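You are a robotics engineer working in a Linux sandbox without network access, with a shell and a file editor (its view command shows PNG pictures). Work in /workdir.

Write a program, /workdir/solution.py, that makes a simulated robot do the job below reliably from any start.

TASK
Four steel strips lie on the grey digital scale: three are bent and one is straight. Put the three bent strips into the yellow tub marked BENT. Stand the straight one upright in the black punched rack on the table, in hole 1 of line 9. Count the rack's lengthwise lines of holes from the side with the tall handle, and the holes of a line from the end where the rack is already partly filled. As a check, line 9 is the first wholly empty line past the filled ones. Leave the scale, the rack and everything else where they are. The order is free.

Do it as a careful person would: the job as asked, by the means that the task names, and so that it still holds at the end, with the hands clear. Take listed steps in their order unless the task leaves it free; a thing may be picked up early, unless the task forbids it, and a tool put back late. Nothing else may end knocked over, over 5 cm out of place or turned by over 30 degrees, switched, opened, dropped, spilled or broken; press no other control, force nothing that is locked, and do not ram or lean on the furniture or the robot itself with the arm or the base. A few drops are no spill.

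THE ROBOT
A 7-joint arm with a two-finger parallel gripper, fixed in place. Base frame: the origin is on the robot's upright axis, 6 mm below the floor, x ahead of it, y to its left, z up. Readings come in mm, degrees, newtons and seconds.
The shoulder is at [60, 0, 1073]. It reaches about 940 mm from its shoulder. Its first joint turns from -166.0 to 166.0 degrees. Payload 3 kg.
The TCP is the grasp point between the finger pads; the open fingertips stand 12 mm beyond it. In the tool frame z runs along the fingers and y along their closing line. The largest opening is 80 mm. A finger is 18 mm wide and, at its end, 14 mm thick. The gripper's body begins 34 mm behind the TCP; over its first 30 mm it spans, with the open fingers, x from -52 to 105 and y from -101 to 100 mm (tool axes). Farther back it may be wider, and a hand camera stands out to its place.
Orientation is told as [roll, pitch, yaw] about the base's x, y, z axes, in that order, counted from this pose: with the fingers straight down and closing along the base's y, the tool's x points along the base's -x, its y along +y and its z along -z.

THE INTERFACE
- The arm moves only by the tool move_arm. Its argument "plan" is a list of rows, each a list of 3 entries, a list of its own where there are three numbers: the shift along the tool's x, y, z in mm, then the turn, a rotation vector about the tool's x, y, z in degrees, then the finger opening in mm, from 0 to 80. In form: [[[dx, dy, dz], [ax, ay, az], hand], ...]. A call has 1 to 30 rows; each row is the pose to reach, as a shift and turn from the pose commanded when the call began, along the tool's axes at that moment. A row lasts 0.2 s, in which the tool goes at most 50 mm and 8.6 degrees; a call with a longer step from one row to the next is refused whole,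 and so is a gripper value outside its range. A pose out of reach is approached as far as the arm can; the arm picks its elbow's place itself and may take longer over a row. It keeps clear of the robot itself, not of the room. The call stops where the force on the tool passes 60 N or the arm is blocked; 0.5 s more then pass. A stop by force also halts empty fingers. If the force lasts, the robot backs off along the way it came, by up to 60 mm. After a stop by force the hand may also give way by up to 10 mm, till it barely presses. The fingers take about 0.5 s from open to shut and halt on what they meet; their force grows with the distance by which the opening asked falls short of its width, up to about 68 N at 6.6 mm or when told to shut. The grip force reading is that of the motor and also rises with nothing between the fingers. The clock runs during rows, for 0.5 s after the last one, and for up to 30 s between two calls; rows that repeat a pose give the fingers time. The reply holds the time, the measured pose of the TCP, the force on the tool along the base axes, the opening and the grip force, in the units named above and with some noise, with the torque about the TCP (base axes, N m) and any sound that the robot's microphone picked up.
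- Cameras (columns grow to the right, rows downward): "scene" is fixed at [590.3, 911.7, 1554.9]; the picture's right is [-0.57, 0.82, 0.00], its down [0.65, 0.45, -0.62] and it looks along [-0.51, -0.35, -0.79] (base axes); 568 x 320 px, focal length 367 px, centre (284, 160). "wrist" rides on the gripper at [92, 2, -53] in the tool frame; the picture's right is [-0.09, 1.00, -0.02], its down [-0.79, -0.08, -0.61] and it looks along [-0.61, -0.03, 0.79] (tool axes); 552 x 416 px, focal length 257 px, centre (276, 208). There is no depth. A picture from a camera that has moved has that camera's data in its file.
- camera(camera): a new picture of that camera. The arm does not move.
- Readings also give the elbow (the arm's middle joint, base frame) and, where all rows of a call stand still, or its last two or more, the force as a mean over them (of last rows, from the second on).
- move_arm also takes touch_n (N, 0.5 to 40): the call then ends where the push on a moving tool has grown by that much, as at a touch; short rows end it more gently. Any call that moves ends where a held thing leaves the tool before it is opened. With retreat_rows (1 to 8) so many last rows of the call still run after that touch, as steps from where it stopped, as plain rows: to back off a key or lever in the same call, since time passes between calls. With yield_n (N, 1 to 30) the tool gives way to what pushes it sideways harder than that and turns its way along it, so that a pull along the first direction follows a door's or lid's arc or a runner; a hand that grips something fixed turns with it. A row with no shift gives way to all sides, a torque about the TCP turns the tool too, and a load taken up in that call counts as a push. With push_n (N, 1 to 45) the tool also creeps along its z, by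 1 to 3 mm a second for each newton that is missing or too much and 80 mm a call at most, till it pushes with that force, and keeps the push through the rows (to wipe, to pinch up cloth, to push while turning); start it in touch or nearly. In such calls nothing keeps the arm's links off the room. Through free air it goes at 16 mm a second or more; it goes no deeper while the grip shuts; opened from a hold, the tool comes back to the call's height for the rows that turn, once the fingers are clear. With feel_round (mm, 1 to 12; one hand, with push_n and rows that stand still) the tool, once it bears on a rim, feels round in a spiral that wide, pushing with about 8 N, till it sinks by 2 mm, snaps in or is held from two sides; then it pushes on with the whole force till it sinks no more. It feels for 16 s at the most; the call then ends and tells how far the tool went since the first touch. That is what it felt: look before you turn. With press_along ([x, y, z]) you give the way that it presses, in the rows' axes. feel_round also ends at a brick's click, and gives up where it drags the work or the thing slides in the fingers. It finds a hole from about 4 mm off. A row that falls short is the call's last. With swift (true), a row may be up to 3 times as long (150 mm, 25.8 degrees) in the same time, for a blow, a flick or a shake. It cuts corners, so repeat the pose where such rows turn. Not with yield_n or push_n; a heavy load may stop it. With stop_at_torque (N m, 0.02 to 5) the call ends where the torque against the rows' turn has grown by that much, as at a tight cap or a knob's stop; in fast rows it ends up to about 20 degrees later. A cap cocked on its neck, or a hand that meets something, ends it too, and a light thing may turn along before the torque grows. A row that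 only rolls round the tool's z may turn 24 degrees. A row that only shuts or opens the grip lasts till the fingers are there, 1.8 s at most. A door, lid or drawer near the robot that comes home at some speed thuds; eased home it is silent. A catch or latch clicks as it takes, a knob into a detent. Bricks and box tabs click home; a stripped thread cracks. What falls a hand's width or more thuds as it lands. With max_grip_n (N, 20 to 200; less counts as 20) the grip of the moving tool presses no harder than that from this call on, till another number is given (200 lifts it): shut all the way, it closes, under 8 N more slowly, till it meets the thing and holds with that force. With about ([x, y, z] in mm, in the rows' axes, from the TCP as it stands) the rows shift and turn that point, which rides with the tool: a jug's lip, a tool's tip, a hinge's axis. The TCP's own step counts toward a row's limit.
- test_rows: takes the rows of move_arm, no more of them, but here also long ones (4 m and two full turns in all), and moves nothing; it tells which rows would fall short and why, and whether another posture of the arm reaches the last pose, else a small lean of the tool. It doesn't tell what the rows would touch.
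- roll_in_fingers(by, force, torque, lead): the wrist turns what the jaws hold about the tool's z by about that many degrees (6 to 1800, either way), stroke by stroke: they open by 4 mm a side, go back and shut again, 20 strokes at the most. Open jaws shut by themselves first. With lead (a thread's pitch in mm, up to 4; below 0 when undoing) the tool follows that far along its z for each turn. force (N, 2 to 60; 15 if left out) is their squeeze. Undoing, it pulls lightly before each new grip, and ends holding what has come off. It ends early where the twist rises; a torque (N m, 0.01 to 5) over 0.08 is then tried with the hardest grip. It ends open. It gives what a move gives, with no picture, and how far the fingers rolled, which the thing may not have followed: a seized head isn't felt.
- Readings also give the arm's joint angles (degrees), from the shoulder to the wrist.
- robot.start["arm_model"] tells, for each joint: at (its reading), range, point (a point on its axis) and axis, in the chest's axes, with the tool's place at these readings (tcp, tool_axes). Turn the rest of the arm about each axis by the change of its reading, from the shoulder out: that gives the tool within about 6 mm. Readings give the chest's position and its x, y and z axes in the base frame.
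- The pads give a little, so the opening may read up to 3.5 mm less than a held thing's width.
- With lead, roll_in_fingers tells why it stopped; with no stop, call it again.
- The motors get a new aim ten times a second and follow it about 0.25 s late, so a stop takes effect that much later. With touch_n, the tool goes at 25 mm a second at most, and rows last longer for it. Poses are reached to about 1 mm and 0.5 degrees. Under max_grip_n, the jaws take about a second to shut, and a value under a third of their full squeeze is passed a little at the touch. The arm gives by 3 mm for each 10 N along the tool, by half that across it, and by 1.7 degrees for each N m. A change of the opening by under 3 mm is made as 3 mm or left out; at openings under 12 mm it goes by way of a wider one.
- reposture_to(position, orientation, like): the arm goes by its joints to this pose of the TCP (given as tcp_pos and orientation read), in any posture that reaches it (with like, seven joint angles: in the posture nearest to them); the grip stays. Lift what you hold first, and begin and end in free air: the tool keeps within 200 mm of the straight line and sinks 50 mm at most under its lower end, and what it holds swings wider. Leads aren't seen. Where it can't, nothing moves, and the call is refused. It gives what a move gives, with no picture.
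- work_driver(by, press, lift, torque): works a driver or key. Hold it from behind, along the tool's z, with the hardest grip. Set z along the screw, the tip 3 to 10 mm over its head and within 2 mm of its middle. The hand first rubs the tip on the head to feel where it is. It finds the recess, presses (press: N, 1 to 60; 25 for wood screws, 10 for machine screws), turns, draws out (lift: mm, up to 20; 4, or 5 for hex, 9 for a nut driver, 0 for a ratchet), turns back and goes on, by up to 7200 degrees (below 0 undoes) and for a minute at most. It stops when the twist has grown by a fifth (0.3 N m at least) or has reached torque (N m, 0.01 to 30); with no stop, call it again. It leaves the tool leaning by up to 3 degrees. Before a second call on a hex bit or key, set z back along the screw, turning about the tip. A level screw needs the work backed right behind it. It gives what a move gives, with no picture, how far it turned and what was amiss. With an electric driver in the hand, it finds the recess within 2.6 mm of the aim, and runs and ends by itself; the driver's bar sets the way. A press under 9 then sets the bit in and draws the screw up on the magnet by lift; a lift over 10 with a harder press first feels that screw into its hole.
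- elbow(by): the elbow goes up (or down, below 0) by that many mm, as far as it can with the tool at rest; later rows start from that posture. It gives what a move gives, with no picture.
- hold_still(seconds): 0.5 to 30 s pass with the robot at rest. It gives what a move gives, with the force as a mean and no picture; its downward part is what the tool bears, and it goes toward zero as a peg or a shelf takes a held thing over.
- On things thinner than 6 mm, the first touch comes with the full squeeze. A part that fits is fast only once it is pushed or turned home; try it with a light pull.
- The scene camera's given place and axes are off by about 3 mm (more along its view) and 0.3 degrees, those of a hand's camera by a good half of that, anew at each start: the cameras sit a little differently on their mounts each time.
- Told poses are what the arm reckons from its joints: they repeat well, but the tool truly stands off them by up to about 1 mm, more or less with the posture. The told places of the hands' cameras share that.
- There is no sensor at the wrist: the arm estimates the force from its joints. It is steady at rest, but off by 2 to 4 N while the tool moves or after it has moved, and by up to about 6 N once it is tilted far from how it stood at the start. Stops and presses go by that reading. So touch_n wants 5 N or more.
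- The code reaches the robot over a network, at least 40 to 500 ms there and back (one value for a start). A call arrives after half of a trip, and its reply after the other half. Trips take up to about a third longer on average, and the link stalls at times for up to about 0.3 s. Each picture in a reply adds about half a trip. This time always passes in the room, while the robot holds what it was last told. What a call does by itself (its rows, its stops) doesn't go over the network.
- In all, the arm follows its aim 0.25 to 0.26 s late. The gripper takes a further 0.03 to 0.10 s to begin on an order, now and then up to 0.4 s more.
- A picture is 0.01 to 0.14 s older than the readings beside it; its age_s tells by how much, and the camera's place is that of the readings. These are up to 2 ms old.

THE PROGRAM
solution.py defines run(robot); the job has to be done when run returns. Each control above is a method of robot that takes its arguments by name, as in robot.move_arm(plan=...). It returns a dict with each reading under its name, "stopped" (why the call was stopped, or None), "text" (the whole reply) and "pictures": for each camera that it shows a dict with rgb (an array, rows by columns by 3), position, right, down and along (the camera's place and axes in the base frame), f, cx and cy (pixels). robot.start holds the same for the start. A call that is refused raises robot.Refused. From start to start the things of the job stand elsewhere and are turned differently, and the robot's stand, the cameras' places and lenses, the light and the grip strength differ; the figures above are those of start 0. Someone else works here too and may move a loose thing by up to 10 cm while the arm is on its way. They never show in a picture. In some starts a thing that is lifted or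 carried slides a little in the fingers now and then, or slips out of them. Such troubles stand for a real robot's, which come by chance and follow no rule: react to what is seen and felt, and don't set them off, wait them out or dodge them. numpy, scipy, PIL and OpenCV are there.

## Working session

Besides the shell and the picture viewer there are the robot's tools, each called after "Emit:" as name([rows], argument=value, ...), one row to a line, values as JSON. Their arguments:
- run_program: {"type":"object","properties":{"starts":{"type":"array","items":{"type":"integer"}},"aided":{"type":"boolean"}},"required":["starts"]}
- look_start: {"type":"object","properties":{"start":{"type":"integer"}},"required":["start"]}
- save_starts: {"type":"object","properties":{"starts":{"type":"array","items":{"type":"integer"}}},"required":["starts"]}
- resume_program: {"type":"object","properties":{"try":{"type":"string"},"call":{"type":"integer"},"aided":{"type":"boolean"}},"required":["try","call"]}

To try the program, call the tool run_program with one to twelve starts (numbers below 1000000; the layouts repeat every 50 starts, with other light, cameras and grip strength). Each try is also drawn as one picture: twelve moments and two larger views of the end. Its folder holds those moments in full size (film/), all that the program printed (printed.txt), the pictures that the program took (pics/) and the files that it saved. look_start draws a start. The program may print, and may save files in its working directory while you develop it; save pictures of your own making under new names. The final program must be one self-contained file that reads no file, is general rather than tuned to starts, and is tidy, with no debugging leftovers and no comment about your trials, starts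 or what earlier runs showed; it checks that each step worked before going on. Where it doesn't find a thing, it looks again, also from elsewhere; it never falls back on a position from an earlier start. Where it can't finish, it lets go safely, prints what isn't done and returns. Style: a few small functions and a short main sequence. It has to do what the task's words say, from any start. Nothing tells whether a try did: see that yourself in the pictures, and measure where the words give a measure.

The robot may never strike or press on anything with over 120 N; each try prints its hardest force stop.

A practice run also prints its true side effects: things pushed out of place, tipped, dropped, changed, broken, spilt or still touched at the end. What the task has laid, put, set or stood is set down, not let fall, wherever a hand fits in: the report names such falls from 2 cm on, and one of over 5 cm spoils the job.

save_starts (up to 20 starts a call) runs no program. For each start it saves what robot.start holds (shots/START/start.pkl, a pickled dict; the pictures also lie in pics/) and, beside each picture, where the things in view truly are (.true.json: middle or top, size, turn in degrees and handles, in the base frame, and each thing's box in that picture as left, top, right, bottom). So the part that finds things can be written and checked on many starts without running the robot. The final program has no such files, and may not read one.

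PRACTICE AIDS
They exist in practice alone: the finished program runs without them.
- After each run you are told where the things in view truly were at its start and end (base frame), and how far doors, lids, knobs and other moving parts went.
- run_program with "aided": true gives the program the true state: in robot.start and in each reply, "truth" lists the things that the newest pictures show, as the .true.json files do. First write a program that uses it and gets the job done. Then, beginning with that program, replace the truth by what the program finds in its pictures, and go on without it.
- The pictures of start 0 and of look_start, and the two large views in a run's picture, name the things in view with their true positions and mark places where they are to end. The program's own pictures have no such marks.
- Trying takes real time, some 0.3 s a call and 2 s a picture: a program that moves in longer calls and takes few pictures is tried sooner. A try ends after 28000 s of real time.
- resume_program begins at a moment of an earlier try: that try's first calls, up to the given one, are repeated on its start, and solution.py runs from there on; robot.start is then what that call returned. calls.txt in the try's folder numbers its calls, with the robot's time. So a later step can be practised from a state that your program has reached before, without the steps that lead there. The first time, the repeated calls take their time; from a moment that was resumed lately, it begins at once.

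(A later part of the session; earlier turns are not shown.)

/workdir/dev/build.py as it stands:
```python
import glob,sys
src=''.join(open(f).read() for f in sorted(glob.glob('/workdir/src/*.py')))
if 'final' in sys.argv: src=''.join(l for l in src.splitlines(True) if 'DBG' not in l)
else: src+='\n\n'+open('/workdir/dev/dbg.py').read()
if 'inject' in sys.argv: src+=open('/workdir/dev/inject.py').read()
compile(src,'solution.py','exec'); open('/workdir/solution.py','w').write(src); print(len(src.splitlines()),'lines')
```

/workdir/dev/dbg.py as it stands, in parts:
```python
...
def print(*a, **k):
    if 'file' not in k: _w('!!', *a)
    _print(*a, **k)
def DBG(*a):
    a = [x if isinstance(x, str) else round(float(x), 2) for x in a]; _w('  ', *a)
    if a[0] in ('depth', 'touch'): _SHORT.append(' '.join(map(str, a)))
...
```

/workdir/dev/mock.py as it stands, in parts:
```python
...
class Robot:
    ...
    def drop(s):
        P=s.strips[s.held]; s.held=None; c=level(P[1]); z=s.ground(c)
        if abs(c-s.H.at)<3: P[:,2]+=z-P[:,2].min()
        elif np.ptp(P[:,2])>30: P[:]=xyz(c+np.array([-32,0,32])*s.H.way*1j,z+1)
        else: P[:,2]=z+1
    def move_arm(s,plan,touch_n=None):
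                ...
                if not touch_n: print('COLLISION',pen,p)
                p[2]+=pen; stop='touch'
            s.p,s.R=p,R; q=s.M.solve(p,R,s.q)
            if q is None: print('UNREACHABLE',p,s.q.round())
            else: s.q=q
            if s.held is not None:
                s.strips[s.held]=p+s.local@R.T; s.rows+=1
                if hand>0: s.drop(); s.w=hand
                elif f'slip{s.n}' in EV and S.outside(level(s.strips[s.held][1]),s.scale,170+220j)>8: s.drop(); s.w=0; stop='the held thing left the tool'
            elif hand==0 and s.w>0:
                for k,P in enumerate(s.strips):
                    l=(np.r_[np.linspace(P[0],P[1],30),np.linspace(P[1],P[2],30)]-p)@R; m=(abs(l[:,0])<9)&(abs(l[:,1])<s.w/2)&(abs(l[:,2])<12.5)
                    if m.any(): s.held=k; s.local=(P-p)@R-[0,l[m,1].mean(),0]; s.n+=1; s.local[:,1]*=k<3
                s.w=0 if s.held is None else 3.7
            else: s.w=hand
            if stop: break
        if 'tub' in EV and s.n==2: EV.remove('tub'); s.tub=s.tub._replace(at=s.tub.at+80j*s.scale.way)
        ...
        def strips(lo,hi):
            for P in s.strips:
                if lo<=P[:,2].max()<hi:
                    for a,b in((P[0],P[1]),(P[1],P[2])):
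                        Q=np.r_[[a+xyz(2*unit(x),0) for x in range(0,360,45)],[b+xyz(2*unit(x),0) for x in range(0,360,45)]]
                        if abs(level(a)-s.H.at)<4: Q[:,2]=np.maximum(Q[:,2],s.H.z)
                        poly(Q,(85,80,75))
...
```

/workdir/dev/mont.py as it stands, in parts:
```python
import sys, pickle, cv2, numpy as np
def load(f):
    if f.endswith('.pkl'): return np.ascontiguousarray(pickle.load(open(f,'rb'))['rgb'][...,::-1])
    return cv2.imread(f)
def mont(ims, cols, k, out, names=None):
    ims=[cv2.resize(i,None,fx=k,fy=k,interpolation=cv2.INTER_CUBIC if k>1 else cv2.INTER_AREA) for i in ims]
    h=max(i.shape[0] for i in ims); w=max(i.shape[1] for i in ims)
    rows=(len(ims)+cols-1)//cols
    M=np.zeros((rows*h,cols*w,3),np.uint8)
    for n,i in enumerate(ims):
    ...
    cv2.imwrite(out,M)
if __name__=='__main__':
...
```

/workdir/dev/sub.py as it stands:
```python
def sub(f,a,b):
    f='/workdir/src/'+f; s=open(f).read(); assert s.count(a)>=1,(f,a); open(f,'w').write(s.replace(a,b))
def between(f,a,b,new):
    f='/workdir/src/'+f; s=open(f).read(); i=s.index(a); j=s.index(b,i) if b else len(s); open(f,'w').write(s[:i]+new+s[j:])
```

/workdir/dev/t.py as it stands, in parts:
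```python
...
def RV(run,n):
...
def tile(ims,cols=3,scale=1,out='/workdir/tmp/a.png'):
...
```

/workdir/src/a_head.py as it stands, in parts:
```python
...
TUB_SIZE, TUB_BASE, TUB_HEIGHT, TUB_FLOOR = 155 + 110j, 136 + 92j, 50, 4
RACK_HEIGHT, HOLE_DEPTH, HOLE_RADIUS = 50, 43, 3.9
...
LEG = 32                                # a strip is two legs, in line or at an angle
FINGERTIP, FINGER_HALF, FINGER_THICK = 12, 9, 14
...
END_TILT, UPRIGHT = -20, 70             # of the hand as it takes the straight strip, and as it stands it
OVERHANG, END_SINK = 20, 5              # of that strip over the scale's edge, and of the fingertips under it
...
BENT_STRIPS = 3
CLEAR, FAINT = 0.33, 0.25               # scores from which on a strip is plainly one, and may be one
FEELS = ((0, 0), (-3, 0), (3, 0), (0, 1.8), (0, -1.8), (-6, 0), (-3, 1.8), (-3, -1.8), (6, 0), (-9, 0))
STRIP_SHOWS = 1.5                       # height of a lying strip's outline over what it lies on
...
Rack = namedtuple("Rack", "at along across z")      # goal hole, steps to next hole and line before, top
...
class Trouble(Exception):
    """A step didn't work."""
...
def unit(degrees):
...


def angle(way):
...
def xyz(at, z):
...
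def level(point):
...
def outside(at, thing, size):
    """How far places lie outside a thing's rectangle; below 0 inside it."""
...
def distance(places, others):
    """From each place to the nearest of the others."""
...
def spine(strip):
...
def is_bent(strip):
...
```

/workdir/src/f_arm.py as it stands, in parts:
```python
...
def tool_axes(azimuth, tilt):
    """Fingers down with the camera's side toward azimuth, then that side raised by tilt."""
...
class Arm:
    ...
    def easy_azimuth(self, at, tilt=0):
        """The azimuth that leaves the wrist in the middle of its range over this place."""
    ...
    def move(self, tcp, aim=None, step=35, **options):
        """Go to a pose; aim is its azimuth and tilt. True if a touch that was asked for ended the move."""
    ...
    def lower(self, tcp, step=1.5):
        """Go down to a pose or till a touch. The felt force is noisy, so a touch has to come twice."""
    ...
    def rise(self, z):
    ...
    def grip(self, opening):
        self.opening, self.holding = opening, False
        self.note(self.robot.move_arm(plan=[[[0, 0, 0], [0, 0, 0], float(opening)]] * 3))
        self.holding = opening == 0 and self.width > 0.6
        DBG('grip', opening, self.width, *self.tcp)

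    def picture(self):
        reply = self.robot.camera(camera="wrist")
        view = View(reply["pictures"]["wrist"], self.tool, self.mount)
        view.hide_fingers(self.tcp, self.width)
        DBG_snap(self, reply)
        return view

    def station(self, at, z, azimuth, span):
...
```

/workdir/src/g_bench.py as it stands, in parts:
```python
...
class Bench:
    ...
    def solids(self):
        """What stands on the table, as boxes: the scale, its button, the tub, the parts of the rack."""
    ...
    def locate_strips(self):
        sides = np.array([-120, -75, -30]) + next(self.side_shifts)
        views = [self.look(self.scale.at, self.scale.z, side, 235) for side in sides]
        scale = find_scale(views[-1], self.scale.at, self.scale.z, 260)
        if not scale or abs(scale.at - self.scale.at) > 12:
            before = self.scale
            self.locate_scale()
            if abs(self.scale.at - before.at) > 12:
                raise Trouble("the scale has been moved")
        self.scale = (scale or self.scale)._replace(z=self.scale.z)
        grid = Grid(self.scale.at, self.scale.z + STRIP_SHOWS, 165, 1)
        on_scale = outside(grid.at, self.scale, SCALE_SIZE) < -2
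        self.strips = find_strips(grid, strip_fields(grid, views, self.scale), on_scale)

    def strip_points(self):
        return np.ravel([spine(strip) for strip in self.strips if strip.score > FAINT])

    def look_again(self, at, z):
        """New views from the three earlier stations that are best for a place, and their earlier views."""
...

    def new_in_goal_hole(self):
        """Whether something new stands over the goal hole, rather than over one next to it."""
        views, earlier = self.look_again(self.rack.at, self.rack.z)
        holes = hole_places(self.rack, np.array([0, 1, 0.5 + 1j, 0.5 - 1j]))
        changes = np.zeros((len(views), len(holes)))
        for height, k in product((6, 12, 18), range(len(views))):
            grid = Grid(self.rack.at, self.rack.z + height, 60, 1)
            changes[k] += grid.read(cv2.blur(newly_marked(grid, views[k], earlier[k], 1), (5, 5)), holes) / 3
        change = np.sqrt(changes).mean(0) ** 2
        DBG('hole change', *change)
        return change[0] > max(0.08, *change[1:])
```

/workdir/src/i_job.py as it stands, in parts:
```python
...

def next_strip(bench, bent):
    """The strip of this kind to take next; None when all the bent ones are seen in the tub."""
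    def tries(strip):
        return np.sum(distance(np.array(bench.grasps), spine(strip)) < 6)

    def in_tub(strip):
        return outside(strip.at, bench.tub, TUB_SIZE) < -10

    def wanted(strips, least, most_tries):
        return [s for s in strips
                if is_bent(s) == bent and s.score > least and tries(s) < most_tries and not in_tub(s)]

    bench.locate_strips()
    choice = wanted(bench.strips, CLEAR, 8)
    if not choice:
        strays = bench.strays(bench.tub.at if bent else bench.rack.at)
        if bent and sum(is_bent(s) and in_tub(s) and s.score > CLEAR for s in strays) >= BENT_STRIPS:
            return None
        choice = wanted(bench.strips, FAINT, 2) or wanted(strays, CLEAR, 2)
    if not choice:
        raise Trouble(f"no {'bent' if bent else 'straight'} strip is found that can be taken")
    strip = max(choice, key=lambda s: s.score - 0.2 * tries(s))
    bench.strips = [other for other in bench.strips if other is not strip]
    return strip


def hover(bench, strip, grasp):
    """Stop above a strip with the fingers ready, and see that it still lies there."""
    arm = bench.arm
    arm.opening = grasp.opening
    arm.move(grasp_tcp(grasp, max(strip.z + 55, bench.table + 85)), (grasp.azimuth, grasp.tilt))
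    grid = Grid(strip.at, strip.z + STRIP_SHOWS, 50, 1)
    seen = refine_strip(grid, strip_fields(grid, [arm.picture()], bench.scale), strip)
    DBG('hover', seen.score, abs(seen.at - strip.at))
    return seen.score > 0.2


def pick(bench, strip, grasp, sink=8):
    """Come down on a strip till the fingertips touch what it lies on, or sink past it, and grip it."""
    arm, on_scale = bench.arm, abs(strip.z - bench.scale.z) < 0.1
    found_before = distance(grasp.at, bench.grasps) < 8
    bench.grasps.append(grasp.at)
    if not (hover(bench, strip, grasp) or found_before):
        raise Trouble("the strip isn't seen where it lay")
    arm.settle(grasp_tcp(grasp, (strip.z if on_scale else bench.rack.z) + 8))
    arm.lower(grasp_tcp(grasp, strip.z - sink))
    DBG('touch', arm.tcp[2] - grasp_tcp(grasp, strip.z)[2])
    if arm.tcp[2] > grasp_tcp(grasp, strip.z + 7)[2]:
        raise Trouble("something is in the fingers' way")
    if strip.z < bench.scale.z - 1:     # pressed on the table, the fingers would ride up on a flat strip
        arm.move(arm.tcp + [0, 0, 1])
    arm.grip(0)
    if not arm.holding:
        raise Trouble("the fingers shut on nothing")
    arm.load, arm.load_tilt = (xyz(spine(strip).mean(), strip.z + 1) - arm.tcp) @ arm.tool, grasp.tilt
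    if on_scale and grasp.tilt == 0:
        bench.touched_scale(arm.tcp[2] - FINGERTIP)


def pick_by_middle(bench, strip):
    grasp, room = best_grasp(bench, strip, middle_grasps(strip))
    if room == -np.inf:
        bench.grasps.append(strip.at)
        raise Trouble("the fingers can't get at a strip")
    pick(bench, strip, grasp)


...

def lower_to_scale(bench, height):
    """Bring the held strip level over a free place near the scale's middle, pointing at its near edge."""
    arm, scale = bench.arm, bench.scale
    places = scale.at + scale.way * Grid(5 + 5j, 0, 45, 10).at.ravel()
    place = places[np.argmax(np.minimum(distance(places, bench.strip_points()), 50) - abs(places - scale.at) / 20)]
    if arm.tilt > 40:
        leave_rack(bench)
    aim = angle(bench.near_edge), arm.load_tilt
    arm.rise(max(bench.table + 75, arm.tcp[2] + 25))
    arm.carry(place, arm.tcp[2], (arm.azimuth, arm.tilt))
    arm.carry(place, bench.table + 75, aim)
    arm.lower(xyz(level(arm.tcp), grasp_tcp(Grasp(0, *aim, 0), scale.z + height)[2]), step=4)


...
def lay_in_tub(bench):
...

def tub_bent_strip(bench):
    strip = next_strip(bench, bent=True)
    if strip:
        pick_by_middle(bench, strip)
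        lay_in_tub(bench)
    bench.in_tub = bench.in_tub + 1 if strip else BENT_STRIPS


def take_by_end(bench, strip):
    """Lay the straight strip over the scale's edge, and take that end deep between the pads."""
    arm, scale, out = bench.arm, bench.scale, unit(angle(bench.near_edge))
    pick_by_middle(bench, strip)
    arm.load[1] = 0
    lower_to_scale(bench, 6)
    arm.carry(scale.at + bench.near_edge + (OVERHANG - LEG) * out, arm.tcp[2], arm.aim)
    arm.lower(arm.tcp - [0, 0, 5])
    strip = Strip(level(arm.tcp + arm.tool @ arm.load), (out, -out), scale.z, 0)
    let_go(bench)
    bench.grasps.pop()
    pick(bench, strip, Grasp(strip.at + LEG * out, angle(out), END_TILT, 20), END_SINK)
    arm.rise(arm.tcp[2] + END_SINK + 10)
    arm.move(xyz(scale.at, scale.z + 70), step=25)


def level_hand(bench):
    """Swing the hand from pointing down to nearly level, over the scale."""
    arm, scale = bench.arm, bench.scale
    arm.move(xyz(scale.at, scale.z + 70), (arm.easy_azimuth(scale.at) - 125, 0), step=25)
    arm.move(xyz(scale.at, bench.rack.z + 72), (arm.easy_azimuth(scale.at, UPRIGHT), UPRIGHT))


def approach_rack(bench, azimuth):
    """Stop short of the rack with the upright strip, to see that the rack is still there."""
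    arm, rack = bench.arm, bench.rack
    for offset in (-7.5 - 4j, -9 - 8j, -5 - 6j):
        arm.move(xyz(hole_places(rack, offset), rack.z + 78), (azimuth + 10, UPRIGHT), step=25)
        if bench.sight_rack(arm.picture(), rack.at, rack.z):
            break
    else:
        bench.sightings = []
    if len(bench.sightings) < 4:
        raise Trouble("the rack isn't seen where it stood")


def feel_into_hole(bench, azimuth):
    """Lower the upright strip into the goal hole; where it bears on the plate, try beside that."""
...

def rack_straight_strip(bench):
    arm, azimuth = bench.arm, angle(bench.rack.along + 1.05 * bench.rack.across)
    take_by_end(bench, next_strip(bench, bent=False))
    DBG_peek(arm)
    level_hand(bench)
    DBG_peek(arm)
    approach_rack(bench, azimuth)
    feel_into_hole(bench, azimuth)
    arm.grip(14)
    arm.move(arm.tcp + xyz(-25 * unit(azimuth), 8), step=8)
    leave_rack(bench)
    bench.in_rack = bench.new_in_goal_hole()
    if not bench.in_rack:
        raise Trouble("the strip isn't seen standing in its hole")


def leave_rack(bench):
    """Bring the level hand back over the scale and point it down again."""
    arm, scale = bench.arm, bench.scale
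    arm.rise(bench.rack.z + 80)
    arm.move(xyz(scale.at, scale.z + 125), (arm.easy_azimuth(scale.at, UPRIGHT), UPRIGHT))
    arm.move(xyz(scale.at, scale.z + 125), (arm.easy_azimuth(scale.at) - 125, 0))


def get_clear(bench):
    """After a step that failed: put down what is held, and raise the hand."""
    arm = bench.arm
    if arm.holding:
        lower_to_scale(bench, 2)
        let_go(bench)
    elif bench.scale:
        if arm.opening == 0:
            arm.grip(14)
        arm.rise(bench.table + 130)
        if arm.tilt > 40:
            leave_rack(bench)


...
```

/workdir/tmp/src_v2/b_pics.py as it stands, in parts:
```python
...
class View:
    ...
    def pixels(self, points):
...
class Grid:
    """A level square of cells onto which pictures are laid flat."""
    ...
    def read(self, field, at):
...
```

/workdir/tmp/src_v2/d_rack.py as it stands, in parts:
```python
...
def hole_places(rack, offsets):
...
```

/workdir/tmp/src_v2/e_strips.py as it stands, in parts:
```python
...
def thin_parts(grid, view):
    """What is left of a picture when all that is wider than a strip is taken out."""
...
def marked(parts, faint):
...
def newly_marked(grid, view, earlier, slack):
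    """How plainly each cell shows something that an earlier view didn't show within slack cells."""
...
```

```bash
cd /workdir && python3 - <<'E'
exec(open('dev/sub.py').read())
between('e_strips.py','def scale_lines','def scale_lines','''def newly_standing(views, earlier, at, half, heights):
    """A grid, and how plainly all the views show something new upright over each of its cells."""
    grids = [Grid(at, z, half, 1) for z in heights]
    marks = [np.mean([cv2.blur(newly_marked(grid, view, before, 1), (3, 3)) for grid in grids], 0)
             for view, before in zip(views, earlier)]
    return grids[0], np.mean(np.sqrt(np.abs(marks)), 0) ** 2


''')
between('e_strips.py','def newly_marked','def newly_standing','''def newly_marked(grid, view, earlier, slack):
    """How plainly each cell shows something that an earlier view didn't show within slack cells."""
    (now, seen), (before, _) = thin_parts(grid, view), thin_parts(grid, earlier)
    now, before = (cv2.GaussianBlur(parts, (0, 0), 0.6) for parts in (now, before))
    around = np.ones((2 * slack + 1, 2 * slack + 1))
    usual = np.minimum(cv2.erode(before, around), 0), np.maximum(cv2.dilate(before, around), 0)
    return marked(now - np.clip(now, *usual), 0.06) * seen


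''')
E
cat >> dev/t.py <<'E'
def pairs(run,new):
    views=[RV(run,n) for n in new]; m=views[0].mount
    ls=open(f'/workdir/runs/{run}/log.txt').read().split('grasp')[0]
    old=[RV(run,n) for n in range(ls.count('snap'))]
    for o in old: o.mount=m
    return views,[min(old,key=lambda o:np.linalg.norm(o.eye-v.eye)) for v in views]
def lrack(run):
    x,y,a,z=map(float,[l for l in open(f'/workdir/runs/{run}/log.txt') if 'rack at' in l][-1].split()[2:6]); return Rack(complex(x,y),unit(a)*12.8,unit(a+90)*9.7,z)
def nsnaps(run): return len(glob.glob(f'/workdir/runs/{run}/*_v.pkl'))
E
cat > tmp/q.py <<'E'
exec(open('/workdir/dev/t.py').read())
cases=[('011_start147',(85,86,87),286+606j),('011_start150',(84,85,86),346+652j),('016_start2',(57,58,59),283+580j),('016_start2',(46,47,48),0),('011_start109',(80,81,82),0)]
for d in sorted(glob.glob('/workdir/runs/0[01][0679]_*')):
    r=d.split('/')[-1]; n=nsnaps(r)
    if n>20 and r!='016_start2' and r>'010': cases.append((r,(n-3,n-2,n-1),None))
for run,new,t in cases:
    views,earlier=pairs(run,new); rack=lrack(run); T=rack.z-50; out=[]; t=rack.at if t is None else t
    t0=time.time()
    for lo,hi in ((8,60),(26,78),(58,110),(56,68)):
        g,m=newly_standing(views,earlier,hole_places(rack,-4+0j),110,T+np.arange(lo,hi+1,6)); out.append('%.2f d%3.0f'%(m.max(),abs(g.at.flat[m.argmax()]-t)))
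    print(run,out,g.read(m,hole_places(rack,np.array([0,1,.5+1j,.5-1j]))).round(2),round(time.time()-t0,1),round(max(np.linalg.norm(a.eye-b.eye) for a,b in zip(views,earlier))))
E
python3 tmp/q.py
```

```text
011_start147 ['0.87 d  1', '0.76 d  1', '0.29 d  2', '0.74 d  2'] [0.   0.02 0.   0.02] 1.8 2
011_start150 ['0.92 d  1', '0.81 d  3', '0.28 d  3', '0.83 d  1'] [0.02 0.   0.05 0.  ] 1.6 2
016_start2 ['0.27 d174', '0.29 d175', '0.22 d161', '0.48 d163'] [0.03 0.   0.03 0.01] 1.7 3
016_start2 ['0.57 d775', '0.67 d773', '0.68 d798', '0.84 d800'] [0.33 0.   0.14 0.  ] 1.9 1
011_start109 ['0.42 d710', '0.32 d702', '0.23 d703', '0.41 d703'] [0.   0.01 0.01 0.  ] 1.8 1
010_start104 ['0.22 d 31', '0.29 d  2', '0.23 d100', '0.48 d  4'] [0.13 0.03 0.02 0.04] 1.7 1
010_start109 ['0.23 d 72', '0.18 d 41', '0.20 d 70', '0.30 d 74'] [0.07 0.05 0.01 0.01] 1.7 1
010_start118 ['0.25 d 30', '0.24 d 25', '0.20 d  2', '0.45 d  2'] [0.34 0.04 0.03 0.01] 1.8 2
010_start127 ['0.42 d 56', '0.35 d 65', '0.19 d 47', '0.39 d 60'] [0.25 0.05 0.04 0.01] 1.8 2
010_start140 ['0.26 d 37', '0.24 d 23', '0.17 d  4', '0.40 d  4'] [0.12 0.06 0.02 0.03] 1.8 2
010_start147 ['0.26 d 68', '0.25 d  1', '0.21 d 44', '0.43 d  3'] [0.22 0.02 0.   0.01] 1.7 1
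010_start150 ['0.26 d 21', '0.31 d  6', '0.21 d  5', '0.50 d  2'] [0.33 0.11 0.01 0.01] 1.7 2
010_start154 ['0.37 d 55', '0.25 d 55', '0.19 d 33', '0.28 d 29'] [0.11 0.   0.02 0.04] 1.7 1
016_start1 ['0.26 d 68', '0.33 d  2', '0.28 d  2', '0.63 d  3'] [0.36 0.   0.01 0.03] 1.8 2
017_start109 ['0.24 d 28', '0.24 d 24', '0.16 d 23', '0.30 d 24'] [0.26 0.02 0.09 0.  ] 1.7 2
017_start2 ['0.35 d 98', '0.33 d 94', '0.19 d 85', '0.26 d 87'] [0.11 0.02 0.01 0.  ] 1.8 2
```

```bash
cd /workdir && cat > tmp/q.py <<'E'
exec(open('/workdir/dev/t.py').read())
cases=[('011_start147',(85,86,87)),('011_start150',(84,85,86)),('016_start2',(57,58,59)),('016_start2',(63,64,65)),('016_start2',(46,47,48)),('011_start109',(80,81,82))]
for d in sorted(glob.glob('/workdir/runs/0[01][0679]_*')):
    r=d.split('/')[-1]; n=nsnaps(r)
    if n>20 and r!='016_start2' and r>'009': cases.append((r,(n-3,n-2,n-1)))
ims=[]
for run,new in cases:
    views,earlier=pairs(run,new); rack=lrack(run); out=[]
    for hs in ((6,12,18),(4,9,14,19),(8,14,20)):
        g,m=newly_standing(views,earlier,rack.at,50,rack.z+np.array(hs))
        out.append([round(float(m[abs(g.at-h)<2.5].max()),2) for h in hole_places(rack,np.array([0,1,.5+1j,.5-1j]))])
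    print(run,*out)
    if run in('010_start109','010_start154','017_start2'):
        for v in earlier+views:
            c=v.pixels(xyz(rack.at,rack.z+10)).round().astype(int); ims.append(np.pad(v.rgb,((32,32),(32,32),(0,0)))[c[1]:c[1]+64,c[0]:c[0]+64,::-1]*1.6)
tile(ims,6,3)
views,earlier=pairs('016_start2',(54,55,56)); print([round(np.linalg.norm(a.eye-b.eye)) for a,b in zip(views,earlier)])
g,m=newly_standing(views,earlier,230+566j,140,766+np.arange(8,61,6)); print(m.max(),g.at.flat[m.argmax()])
E
python3 tmp/q.py
```

```text
011_start147 [0.01, 0.03, 0.0, 0.05] [0.01, 0.03, 0.01, 0.05] [0.01, 0.05, 0.01, 0.03]
011_start150 [0.02, 0.01, 0.07, 0.01] [0.02, 0.01, 0.06, 0.01] [0.02, 0.01, 0.08, 0.01]
016_start2 [0.1, 0.02, 0.07, 0.02] [0.1, 0.02, 0.06, 0.02] [0.06, 0.02, 0.05, 0.01]
016_start2 [0.01, 0.02, 0.1, 0.04] [0.01, 0.02, 0.09, 0.03] [0.02, 0.03, 0.09, 0.03]
016_start2 [0.55, 0.04, 0.42, 0.0] [0.54, 0.06, 0.41, 0.0] [0.55, 0.04, 0.47, 0.0]
011_start109 [0.0, 0.01, 0.02, 0.0] [0.0, 0.01, 0.02, 0.0] [0.0, 0.02, 0.02, 0.0]
009_start0 [0.45, 0.05, 0.06, 0.07] [0.44, 0.05, 0.07, 0.07] [0.43, 0.04, 0.06, 0.1]
009_start27 [0.24, 0.01, 0.03, 0.12] [0.22, 0.02, 0.04, 0.12] [0.24, 0.01, 0.05, 0.15]
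009_start59 [0.32, 0.04, 0.03, 0.08] [0.3, 0.03, 0.03, 0.07] [0.36, 0.03, 0.03, 0.06]
010_start104 [0.38, 0.06, 0.1, 0.1] [0.38, 0.06, 0.09, 0.11] [0.37, 0.07, 0.11, 0.12]
010_start109 [0.2, 0.08, 0.04, 0.02] [0.2, 0.08, 0.03, 0.01] [0.25, 0.07, 0.03, 0.02]
010_start118 [0.43, 0.06, 0.07, 0.09] [0.44, 0.08, 0.05, 0.09] [0.44, 0.1, 0.05, 0.07]
010_start127 [0.31, 0.07, 0.05, 0.07] [0.33, 0.08, 0.06, 0.08] [0.31, 0.08, 0.09, 0.11]
010_start140 [0.28, 0.09, 0.06, 0.13] [0.26, 0.07, 0.06, 0.14] [0.32, 0.07, 0.04, 0.16]
010_start147 [0.4, 0.04, 0.02, 0.04] [0.37, 0.05, 0.02, 0.04] [0.38, 0.04, 0.02, 0.03]
010_start150 [0.49, 0.16, 0.09, 0.09] [0.44, 0.17, 0.06, 0.06] [0.52, 0.14, 0.09, 0.09]
010_start154 [0.13, 0.01, 0.08, 0.07] [0.14, 0.01, 0.07, 0.07] [0.15, 0.01, 0.08, 0.06]
016_start1 [0.61, 0.01, 0.06, 0.1] [0.6, 0.01, 0.05, 0.1] [0.62, 0.02, 0.04, 0.12]
017_start109 [0.31, 0.07, 0.18, 0.01] [0.31, 0.07, 0.18, 0.02] [0.3, 0.07, 0.12, 0.02]
017_start2 [0.22, 0.07, 0.06, 0.03] [0.23, 0.07, 0.05, 0.02] [0.25, 0.06, 0.05, 0.02]
[5, 6, 10]
0.93893945 (244+583j)
```

View /workdir/tmp/a.png

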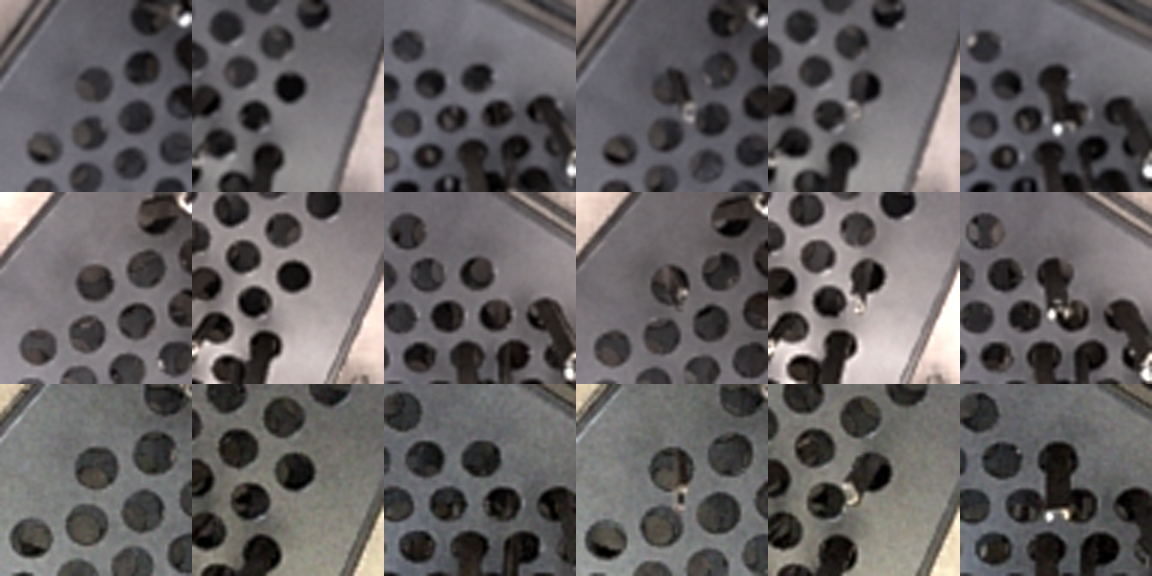

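```bash
cd /workdir && python3 - <<'E'
exec(open('dev/sub.py').read())
between('g_bench.py','    def new_in_goal_hole',None,'''    def standing_strip(self):
        """The foot of a strip that has come to stand on its end between scale and rack, or None."""
        for near in (hole_places(self.rack, -4 + 0j), self.scale.at):
            views, earlier = self.look_again(near, self.scale.z)
            for z in (self.table, self.scale.z, self.rack.z):
                grid, marks = newly_standing(views, earlier, near, 110, z + np.arange(8, 2 * LEG, 6))
                scale, _, _, rack = (outside(grid.at, *solid) < 0 for solid in self.solids()[:4])
                marks *= np.select([scale, rack], [self.scale.z, self.rack.z], self.table) == z
                DBG('standing', z, marks.max())
                if marks.max() > 0.72:
                    return xyz(grid.at[marks > marks.max() - 0.03].mean(), z)
        return None

    def new_in_goal_hole(self):
        """Whether something new stands over the goal hole, rather than over one next to it."""
        rack = self.rack
        grid, marks = newly_standing(*self.look_again(rack.at, rack.z), rack.at, 50, rack.z + np.array([9, 15, 21]))
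        goal, *others = (marks[abs(grid.at - hole) < 2.5].max()
                         for hole in hole_places(rack, np.array([0, 1, 0.5 + 1j, 0.5 - 1j])))
        DBG('hole change', goal, *others)
        return goal > max(0.12, *others)


''')
between('i_job.py','def next_strip','def hover','''def choose(bench, strips, bent, least=CLEAR, most_tries=2):
    """The strip of this kind to take next, if there is one."""
    def tries(strip):
        return np.sum(distance(np.array(bench.grasps), spine(strip)) < 6)

    choice = [strip for strip in strips if is_bent(strip) == bent and strip.score > least
              and tries(strip) < most_tries and not bench.tub_holds(strip)]
    return max(choice, key=lambda strip: strip.score - 0.2 * tries(strip), default=None)


''')
sub('i_job.py','''def pick_by_middle(bench, strip):
''','''def pick_by_middle(bench, strip):
    if not strip:
        raise Trouble("no strip is found that can be taken")
    bench.strips = [other for other in bench.strips if other is not strip]
''')
sub('g_bench.py','''    def strip_points(self):''','''    def tub_holds(self, strip):
        return outside(strip.at, self.tub, TUB_SIZE) < -10

    def strip_points(self):''')
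sub('g_bench.py','''self.scale), on_scale)
''','''self.scale), on_scale)
        return self.strips
''')
between('i_job.py','def tub_bent_strip','def take_by_end','''def tub_bent_strip(bench):
    strip = choose(bench, bench.locate_strips(), bent=True, most_tries=8)
    if not strip:
        strays = bench.strays(bench.tub.at)
        if sum(is_bent(s) and bench.tub_holds(s) and s.score > CLEAR for s in strays) >= BENT_STRIPS:
            bench.in_tub = BENT_STRIPS
            return
        strip = choose(bench, bench.strips, bent=True, least=FAINT) or choose(bench, strays, bent=True)
    pick_by_middle(bench, strip)
    lay_in_tub(bench)
    bench.in_tub += 1


''')
sub('i_job.py','''    arm.move(xyz(scale.at, scale.z + 70), step=25)
''','''    arm.move(xyz(scale.at, scale.z + 70), step=25)
    swing(bench, (0, 70), (UPRIGHT, 104))
''')
between('i_job.py','def level_hand','def approach_rack','''def take_by_top(bench, foot, azimuth):
    """Take a strip that stands on its end, with the hand as it is to go into the rack."""
    arm, way, aim = bench.arm, unit(azimuth), (azimuth, UPRIGHT)
    top = max(foot[2], bench.rack.z - HOLE_DEPTH) + 2 * LEG
    tcp = xyz(level(foot) + (END_SINK + 2) * way, top) - tool_axes(*aim) @ [FINGER_HALF, 0, FINGERTIP]
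    bench.grasps.append(level(foot))
    arm.opening = 20
    swing(bench, (0, 125), (UPRIGHT, 125))
    arm.move(xyz(level(tcp) - 25 * way, arm.tcp[2]), aim)
    arm.lower(tcp - xyz(25 * way, 0), step=5)
    arm.lower(tcp, step=3)
    arm.take(foot + [0, 0, LEG], END_TILT)
    arm.rise(bench.rack.z + 78)


''')
sub('i_job.py','''    arm.grip(0)
    if not arm.holding:
        raise Trouble("the fingers shut on nothing")
    arm.load, arm.load_tilt = (xyz(spine(strip).mean(), strip.z + 1) - arm.tcp) @ arm.tool, grasp.tilt
''','''    arm.take(xyz(spine(strip).mean(), strip.z + 1), grasp.tilt)
''')
sub('f_arm.py','''        self.holding = opening == 0 and self.width > 0.6
        DBG('grip', opening, self.width, *self.tcp)
''','''        DBG('grip', opening, self.width, *self.tcp)

    def take(self, middle, level_tilt):
        """Shut the fingers on the strip that has its middle here."""
        self.grip(0)
        if self.width < 0.6:
            raise Trouble("the fingers shut on nothing")
        self.holding, self.load, self.load_tilt = True, (middle - self.tcp) @ self.tool, level_tilt
''')
between('i_job.py','def rack_straight_strip','def get_clear','''def rack_straight_strip(bench):
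    arm, azimuth = bench.arm, angle(bench.rack.along + 1.05 * bench.rack.across)
    strip = choose(bench, bench.locate_strips(), bent=False, most_tries=8)
    foot = None if strip else bench.standing_strip()
    if foot is not None:
        take_by_top(bench, foot, azimuth + 10)
    else:
        strip = (strip or choose(bench, bench.strays(bench.rack.at), bent=False)
                 or choose(bench, bench.strips, bent=False, least=FAINT))
        if not strip and bench.new_in_goal_hole():
            bench.in_rack = True
            return
        take_by_end(bench, strip)
    approach_rack(bench, azimuth)
    feel_into_hole(bench, azimuth)
    arm.grip(14)
    arm.move(arm.tcp + xyz(-25 * unit(azimuth), 8), step=8)
    leave_rack(bench)
    bench.in_rack = bench.new_in_goal_hole()
    if not bench.in_rack:
        raise Trouble("the strip isn't seen standing in its hole")


''')
between('i_job.py','def lower_to_scale','def lower_to_scale','''def swing(bench, *stages):
    """Turn the hand between pointing down and nearly level, by (tilt, height) stages over the scale."""
    arm, scale = bench.arm, bench.scale
    for tilt, height in stages:
        arm.move(xyz(scale.at, scale.z + height), (arm.easy_azimuth(scale.at, tilt) - 125 * (tilt == 0), tilt))


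def leave_rack(bench):
    bench.arm.rise(bench.rack.z + 80)
    swing(bench, (UPRIGHT, 125), (0, 125))


''')
sub('a_head.py','FEELS = ((0, 0), (-3, 0), (3, 0), (0, 1.8), (0, -1.8), (-6, 0), (-3, 1.8), (-3, -1.8), (6, 0), (-9, 0))','''FEELS = ((-1, 0), (-3.5, 0), (1.5, 0), (-6, 0), (-1, 1.8), (-1, -1.8),      # leans, and shifts aside,
         (-9, 0), (4, 0), (-4, 1.8), (-4, -1.8), (-12, 0), (7, 0))          # to feel for the hole with''')
E
python3 - <<'E'
s=open('/workdir/dev/mock.py').read()
s=s.replace("elif np.ptp(P[:,2])>30: P[:]=","elif np.ptp(P[:,2])>30 and 'stand' in EV: P[:,2]+=z-P[:,2].min()\n        elif np.ptp(P[:,2])>30: P[:]=")
s=s.replace("elif f'slip{s.n}' in EV and S.outside(level(s.strips[s.held][1]),s.scale,170+220j)>8","elif f'slip{s.n}' in EV and (S.outside(level(s.strips[s.held][1]),s.scale,170+220j)>8 or 'early' in EV and R[2,0]>.93)")
open('/workdir/dev/mock.py','w').write(s)
E
sed -n 81,100p dev/mock.py | cut -c1-200;  TAIL=4 dev/mk.sh "0 slip5 stand" "27 slip5 stand early"
```

```text
        poly(rect(s.scale,0,168+218j,18,s.scale.z),(125,122,122)); poly(rect(s.scale,86j,60+24j,1,s.scale.z),(160,170,150))
        poly(rect(s.H,100+12j,240+160j,2,s.H.z),(50,50,58)); ring=3.6*unit(np.arange(0,360,20))
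        for l in range(1,16):
            for n in range(15):
                if l>8 or l==1 or (l*7+n*3)%4==0: poly(xyz(s.H.at+s.H.way*((n+(l-9)%2/2)*12.8+9.7j*(9-l))+ring,s.H.z),(15,15,15))
        strips(s.scale.z,9999)
        pic['rgb']=np.uint8(np.clip(cv2.GaussianBlur(im,(0,0),.6)+np.random.randn(416,552,3)*1.5,0,255)); return dict(pictures={'wrist':pic})
r=Robot(); S.run(r)
print(start,'t',round(r.t),'tub',[bool(S.outside(level(P[1]),r.tub,130+85j)<0) for P in r.strips],'hole',abs(level(r.strips[3][1])-r.H.at).round(1))
1130 lines
== 0 slip5 stand: unreachable 0
A step didn't work: the strip slipped out of the fingers.
end 3 True (389.2+731.1j) 805.8 touch 0.03|touch 0.0|touch 0.0|touch 0.0|touch -4.95|depth -1.0 0.0 -0.16|depth -3.5 0.0 -0.06|depth 1.5 0.0 42.81 25
0 t 256 tub [True, True, True, False] hole 0.6
== 27 slip5 stand early: unreachable 0
A step didn't work: the strip slipped out of the fingers.
end 3 True (711.1+242j) 795.9 touch 0.01|touch 0.0|touch 0.0|touch 0.0|touch -4.95|depth -1.0 0.0 42.83 26
27 t 250 tub [True, True, True, False] hole 0.4
```

```bash
cd /workdir && python3 dev/build.py
```

```text
1130 lines
```

Emit:
run_program(starts=[3,5,6,7,8,10], aided=true)

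```text
start 3: the simulator could not run this start; take another

start 5: the program ran to its end; ended at 215 s after 136 calls; force stops 0; side effects: none; picture: runs/018_start5/film.png
truly, at the start (base frame, mm): fallen strip middle [328.0, 623.0, 768.0], turned 70.0 degrees; next free hole in row nine top [403.0, 737.0, 756.0], turned 43.0 degrees; bent strip middle [211.0, 589.0, 768.0], turned 75.0 degrees; reject tub middle [125.0, 757.0, 774.0], turned 42.0 degrees; bent strip middle [286.0, 577.0, 768.0], turned 88.0 degrees; bent strip middle [238.0, 677.0, 768.0], turned 154.0 degrees; digital scale middle [254.0, 622.0, 758.0], turned -134.0 degrees; digital scale tare button middle [154.0, 642.0, 768.0], slid to -0.0 (shut 0.0, open 2.0)
truly, at the end (base frame, mm): fallen strip middle [404.0, 739.0, 788.0], turned -97.0 degrees; next free hole in row nine top [403.0, 737.0, 756.0], turned 43.0 degrees; reject tub middle [125.0, 757.0, 774.0], turned 42.0 degrees; steel strip middle [389.0, 752.0, 788.0], turned -47.0 degrees; steel strip middle [387.0, 761.0, 788.0], turned -103.0 degrees; steel strip middle [376.0, 764.0, 788.0], turned -103.0 degrees; steel strip middle [401.0, 760.0, 788.0], turned 11.0 degrees; steel strip middle [411.0, 758.0, 788.0], turned -104.0 degrees; steel strip middle [396.0, 772.0, 788.0], turned -47.0 degrees; steel strip middle [384.0, 775.0, 788.0], turned 133.0 degrees; steel strip middle [407.0, 768.0, 788.0], turned -169.0 degrees; steel strip middle [373.0, 778.0, 788.0], turned 133.0 degrees; steel strip middle [363.0, 781.0, 788.0], turned -104.0 degrees; steel strip middle [421.0, 766.0, 788.0], turned 11.0 degrees; steel strip middle [394.0, 784.0, 788.0], turned 134.0 degrees;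 steel strip middle [384.0, 786.0, 788.0], turned 77.0 degrees
truly, parts that move: digital scale tare button slides from 0 (shut) to 2 (open) mm: -0 at the start, -0 to -0 on the way, -0 at the end
end 3 True (400.9+737.8j) 798.2 touch 0.26|touch 0.1|touch 0.3|touch -0.6|touch -5.15|depth -1.0 0.0 0.0|depth -3.5 0.0 43.05 317

start 6: the simulator could not run this start; take another

start 7: the program crashed; ended at 58 s after 60 calls; force stops 0; side effects: none; picture: runs/018_start7/film.png
truly, at the start (base frame, mm): fallen strip middle [214.0, 533.0, 764.0], turned -82.0 degrees; next free hole in row nine top [395.0, 581.0, 752.0], turned 41.0 degrees; bent strip middle [269.0, 421.0, 764.0], turned 129.0 degrees; reject tub middle [53.0, 675.0, 770.0], turned 147.0 degrees; bent strip middle [191.0, 468.0, 764.0], turned -124.0 degrees; bent strip middle [273.0, 492.0, 764.0], turned -166.0 degrees; digital scale tare button middle [140.0, 492.0, 764.0], slid to -0.0 (shut 0.0, open 2.0)
truly, at the end (base frame, mm): fallen strip middle [214.0, 533.0, 764.0], turned -82.0 degrees; next free hole in row nine top [395.0, 581.0, 752.0], turned 41.0 degrees; bent strip middle [269.0, 421.0, 764.0], turned 129.0 degrees; reject tub middle [53.0, 675.0, 770.0], turned 147.0 degrees; bent strip middle [191.0, 468.0, 764.0], turned -124.0 degrees; bent strip middle [273.0, 492.0, 764.0], turned -166.0 degrees; digital scale tare button middle [140.0, 492.0, 764.0], slid to -0.0 (shut 0.0, open 2.0); digital scale middle [241.0, 480.0, 754.0], turned -129.0 degrees
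truly, parts that move: digital scale tare button slides from 0 (shut) to 2 (open) mm: -0 at the start, -0 to -0 on the way, -0 at the end
A step didn't work: the arm falls short of a pose.
A step didn't work: the arm falls short of a pose.
A step didn't work: the arm falls short of a pose.
A step didn't work: the arm falls short of a pose.
A step didn't work: the arm falls short of a pose.
A step didn't work: the arm falls short of a pose.
A step didn't work: the arm falls short of a pose.
A step didn't work: the arm falls short of a pose.
A step didn't work: the arm falls short of a pose.
A step didn't work: the arm falls short of a pose.
Not done: only 0 of the 3 bent strips are known to be in the tub.
Not done: the straight strip isn't known to stand in hole 1 of line 9.
Traceback (most recent call last):
  File "solution.py", line 1107, in run
    DBG_end(bench)
    ~~~~~~~^^^^^^^
  File "solution.py", line 1128, in DBG_end
    print('end', bench.in_tub, bench.in_rack, np.round(bench.rack.at, 1), round(bench.rack.z, 1), '|'.join(_SHORT), round(_tm.time() - _T0))
                                                       ^^^^^^^^^^^^^
AttributeError: 'NoneType' object has no attribute 'at'

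start 8: the simulator could not run this start; take another

start 10: the simulator could not run this start; take another
```

```bash
cd /workdir; head -16 runs/018_start7/log.txt | cut -c1-170; grep -h -m1 "^go" runs/01[0678]*/log.txt | cut -c1-150; grep "truth\|rack at\|adjust\|depth" runs/018_start5/log.txt | tail -21 | cut -c1-120
```

```text
   scale 0.76 0.25 0.3
go [240.6, 477.4, 1032.2, 219.9, 16.0] 11  err [-309.5, -98.1, 5.8] F [-1.3, -0.9, 0.5] w 80.0 q [24, -77, 65, 142, 64, 96, 52] t 3.2 
go [240.6, 477.4, 1032.2, 219.9, 16.0] 10  err [-309.7, -98.1, 5.9] F [-1.0, -0.9, 0.3] w 80.0 q [24, -77, 65, 142, 64, 96, 52] t 4.0 
go [240.6, 477.4, 1032.2, 219.9, 16.0] 10  err [-309.7, -98.1, 5.9] F [-1.0, -0.9, 0.2] w 80.0 q [24, -77, 65, 142, 64, 96, 52] t 4.7 
go [240.6, 477.4, 1032.2, 219.9, 16.0] 10  err [-309.7, -98.1, 5.9] F [-1.0, -0.8, 0.3] w 80.0 q [24, -77, 65, 142, 64, 96, 52] t 5.5 
go [240.6, 477.4, 1032.2, 219.9, 16.0] 10  err [-309.7, -98.1, 5.9] F [-1.1, -0.9, 0.3] w 80.0 q [24, -77, 65, 142, 64, 96, 52] t 6.2 
go [240.6, 477.4, 1032.2, 219.9, 16.0] 10  err [-309.7, -98.1, 5.9] F [-1.1, -0.8, 0.3] w 80.0 q [24, -77, 65, 142, 64, 96, 52] t 7.0 
!! A step didn't work: the arm falls short of a pose.
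   scale 0.76 0.25 0.3
go [240.6, 477.4, 1032.2, 219.9, 16.0] 10  err [-309.7, -98.1, 5.9] F [-1.1, -1.0, 0.2] w 80.0 q [24, -77, 65, 142, 64, 96, 52] t 8.9 
go [240.6, 477.4, 1032.2, 219.9, 16.0] 10  err [-309.7, -98.1, 5.9] F [-1.2, -0.9, 0.2] w 80.0 q [24, -77, 65, 142, 64, 96, 52] t 9.7 
go [240.6, 477.4, 1032.2, 219.9, 16.0] 10  err [-309.7, -98.1, 5.9] F [-1.1, -1.0, 0.2] w 80.0 q [24, -77, 65, 142, 64, 96, 52] t 10.4 
go [240.6, 477.4, 1032.2, 219.9, 16.0] 10  err [-309.7, -98.1, 5.9] F [-1.1, -0.9, 0.3] w 80.0 q [24, -77, 65, 142, 64, 96, 52] t 11.2 
go [240.6, 477.4, 1032.2, 219.9, 16.0] 10  err [-309.7, -98.1, 5.9] F [-1.1, -0.9, 0.4] w 80.0 q [24, -77, 65, 142, 64, 96, 52] t 11.9 
go [240.6, 477.4, 1032.2, 219.9, 16.0] 10  err [-309.7, -98.1, 5.9] F [-1.1, -0.8, 0.2] w 80.0 q [24, -77, 65, 142, 64, 96, 52] t 12.7 
!! A step didn't work: the arm falls short of a pose.
go [248.1, 510.1, 1033.2, 219.1, 16.0] 8  err [-0.0, 0.1, -0.4] F [3.1, -0.6, 2.8] w 80.0 q [53, 10, 15, 110, 5, 74, 27] t 3.6 
go [165.8, 620.8, 1039.9, 231.0, 16.0] 8  err [0.4, 0.1, -0.2] F [-0.6, -0.2, -1.8] w 80.0 q [74, 25, 6, 87, 5, 83, 27] t 3.6 
go [227.1, 651.5, 1035.8, 225.9, 16.0] 11  err [0.1, -0.2, -0.3] F [0.2, -1.1, 1.1] w 80.0 q [62, 35, 16, 72, -1, 88, 31] t 4.2 
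go [513.9, 283.7, 1027.5, 180.7, 16.0] 6  err [0.4, -1.3, 0.1] F [-1.2, 0.4, -0.6] w 80.0 q [46, 9, -18, 112, 11, 74, 23] t 3.1 
go [226.4, 524.0, 1033.9, 226.4, 16.0] 7  err [0.7, -0.2, -0.4] F [0.9, 3.1, -1.8] w 79.9 q [72, 11, -2, 108, 7, 76, 21] t 3.5 
go [167.9, 557.2, 1030.7, 227.8, 16.0] 8  err [-0.2, 0.6, -0.0] F [0.3, 0.0, -0.5] w 80.0 q [62, 14, 16, 104, 4, 76, 29] t 3.5 
go [280.1, 612.0, 1029.0, 223.4, 16.0] 15  err [0.1, -0.2, -0.8] F [1.2, 0.1, 1.4] w 79.9 q [88, 32, -27, 80, 20, 86, 16] t 5.0 
go [240.4, 505.8, 1029.0, 219.6, 16.0] 6  err [0.3, -0.0, -0.4] F [-0.3, 0.6, 0.3] w 80.0 q [71, 9, -4, 112, 8, 74, 25] t 3.1 
go [606.3, 271.3, 1033.6, 175.6, 16.0] 7  err [-0.1, -0.7, 0.0] F [-1.5, 0.0, -0.8] w 80.0 q [31, 21, -8, 93, 11, 80, 24] t 3.7 
go [231.4, 602.6, 1039.5, 223.6, 16.0] 13  err [0.4, -0.4, -0.5] F [0.1, -0.4, -0.4] w 80.0 q [91, 26, -23, 88, 17, 84, 20] t 4.9 
go [165.8, 620.8, 1039.9, 231.0, 16.0] 8  err [-0.7, 0.1, -0.1] F [-0.7, -1.5, -1.1] w 80.0 q [74, 25, 6, 87, 5, 82, 26] t 3.6 
go [231.4, 602.6, 1039.5, 223.6, 16.0] 13  err [0.5, 0.2, -0.4] F [-0.3, -1.6, -0.5] w 80.0 q [91, 26, -24, 87, 17, 84, 20] t 4.7 
go [227.3, 633.1, 1030.5, 222.9, 16.0] 10  err [0.2, -0.1, -0.2] F [-0.5, -0.2, 0.6] w 79.9 q [67, 30, 8, 80, 4, 84, 30] t 3.9 
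go [240.6, 477.4, 1032.2, 219.9, 16.0] 11  err [-309.5, -98.1, 5.8] F [-1.3, -0.9, 0.5] w 80.0 q [24, -77, 65, 142, 64, 96, 52] t 3.2 
   rack at 400.86 738.17 43.38 797.49
   adjust 0.39 -0.24 -1.27 0.1 0.13 0.09 0.0 -0.05 0.05 0.03 0.19
   rack at 400.92 738.18 43.43 797.96
   adjust 0.23 -0.11 -1.8 -0.21 -0.52 0.04 0.06 -0.09 -0.16 -0.03 0.16
   rack at 401.2 738.12 43.54 798.64
   truth bent strip [120.0, 761.0, 804.0] tool [-2.4  0.8 11.2] 141.0 0
   truth bent strip [121.0, 756.0, 803.0] tool [ 1.8  3.1 11.4] 136.0 0
   truth bent strip [118.0, 760.0, 804.0] tool [-4.1  2.6 11.5] 148.0 0
   truth fallen strip [360.0, 653.0, 849.0] tool [-21.9   2.4  18.2] 81.0 91
   adjust 0.28 -0.08 -1.73 -0.05 0.02 0.08 0.01 0.0 -0.18 -0.02 0.32
   rack at 401.24 737.85 43.46 798.46
   truth fallen strip [404.0, 740.0, 846.0] tool [-21.4   2.9  19.3] 65.0 91
   adjust 0.16 -0.13 -1.83 -0.06 0.29 0.07 0.02 -0.02 0.07 0.16 0.26
   rack at 400.94 737.8 43.5 798.15 43.0 -0.6 0.0 8.89
   truth fallen strip [404.0, 739.0, 840.0] tool [-21.9   2.3  18.7] 49.0 91
   depth -1.0 0.0 0.0
   truth fallen strip [404.0, 739.0, 831.0] tool [-21.7   2.3  18.4] 45.0 90
   truth fallen strip [403.0, 738.0, 834.0] tool [-22.2   2.8  18.7] -90.0 88
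   depth -3.5 0.0 43.05
   truth fallen strip [404.0, 738.0, 788.0] tool [-21.6   2.9  18.7] -88.0 88
!! end 3 True (400.9+737.8j) 798.2 touch 0.26|touch 0.1|touch 0.3|touch -0.6|touch -5.15|depth -1.0 0.0 0.0|depth -3.5 0
```

```bash
cd /workdir && ls runs/018_start7/pics | head -4; cat runs/018_start7/pics/000_wrist.json | cut -c1-400; python3 - <<'E'
import pickle,glob,numpy as np
for f in sorted(glob.glob('/workdir/shots/*/start.pkl')):
    s=pickle.load(open(f,'rb')); print(f.split('/')[-2],s['tcp_pos'],s['orientation'],s['joint angles'])
print(s['arm_model']['range'])
E
```

```text
000_scene.json
000_scene.png
000_wrist.json
000_wrist.png
{"position": [-208.5, 359.9, 1091.1], "right": [-0.0896, 0.9958, -0.0194], "down": [0.8079, 0.0841, 0.5832], "along": [0.5824, 0.0367, -0.8121], "f": 257.4, "cx": 276.0, "cy": 208.0, "age_s": 0.039}
0 [141.0, 351.3, 1030.1] [0.0, 0.0, 0.0] [75.5, -30.8, 1.5, 155.3, 1.0, 55.5, 76.2]
100 [23.3, 517.7, 1072.1] [0.0, 0.1, 0.1] [57.5, -6.0, 35.7, 124.1, 4.1, 60.8, 91.0]
18 [205.1, 425.4, 1100.7] [0.0, 0.0, 0.0] [70.4, -18.3, 0.8, 133.8, 0.2, 64.4, 71.0]
27 [396.5, 107.2, 1026.0] [0.0, 0.0, 0.0] [20.1, -31.9, -2.4, 156.8, -1.6, 55.1, 19.0]
37 [-9.6, 425.7, 1031.8] [0.0, 0.1, 0.1] [50.8, -25.2, 46.6, 142.8, 21.7, 57.1, 82.3]
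4 [377.2, 304.9, 1105.9] [0.2, 0.1, -0.1] [43.6, -20.2, 0.2, 134.8, 0.3, 65.3, 43.8]
40 [-100.5, 458.7, 1076.6] [-0.1, 0.0, 0.1] [75.4, -12.7, 32.2, 129.7, 7.7, 61.3, 103.2]
47 [-97.7, 420.6, 1057.4] [0.0, 0.0, 0.0] [85.4, -17.5, 24.0, 138.1, 8.3, 58.3, 104.0]
50 [443.8, 295.1, 1082.0] [0.0, 0.0, 0.0] [37.1, -11.3, 0.4, 129.7, 0.1, 61.6, 37.5]
54 [407.6, 263.2, 1076.2] [0.0, 0.0, 0.0] [34.6, -19.5, 2.3, 138.7, 0.9, 60.8, 36.4]
59 [337.5, 446.6, 1087.1] [0.0, 0.0, 0.0] [58.0, -4.4, 0.1, 121.3, 0.0, 63.1, 58.2]
68 [-63.0, 481.4, 1038.6] [0.0, 0.0, 0.0] [33.1, -18.3, 68.2, 130.5, 20.1, 58.1, 89.3]
77 [417.4, -2.3, 1019.0] [0.0, 0.0, 0.0] [0.4, -30.4, -0.7, 156.7, -0.5, 53.7, 0.0]
9 [335.5, 429.5, 1117.5] [-0.1, 0.0, 0.2] [57.0, -8.2, 0.3, 121.0, -0.1, 67.3, 57.2]
[[-164.0, 164.0], [-99.0, 99.0], [-164.0, 164.0], [6.0, 174.0], [-164.0, 164.0], [-33.0, 179.0], [-209.0, 119.0]]
```

Emit:
save_starts(starts=[1,2,5,7])

```text
shots/1: start.pkl, pics/000_scene.true.json, pics/000_wrist.true.json
shots/2: start.pkl, pics/000_scene.true.json, pics/000_wrist.true.json
shots/5: start.pkl, pics/000_scene.true.json, pics/000_wrist.true.json
shots/7: start.pkl, pics/000_scene.true.json, pics/000_wrist.true.json
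```

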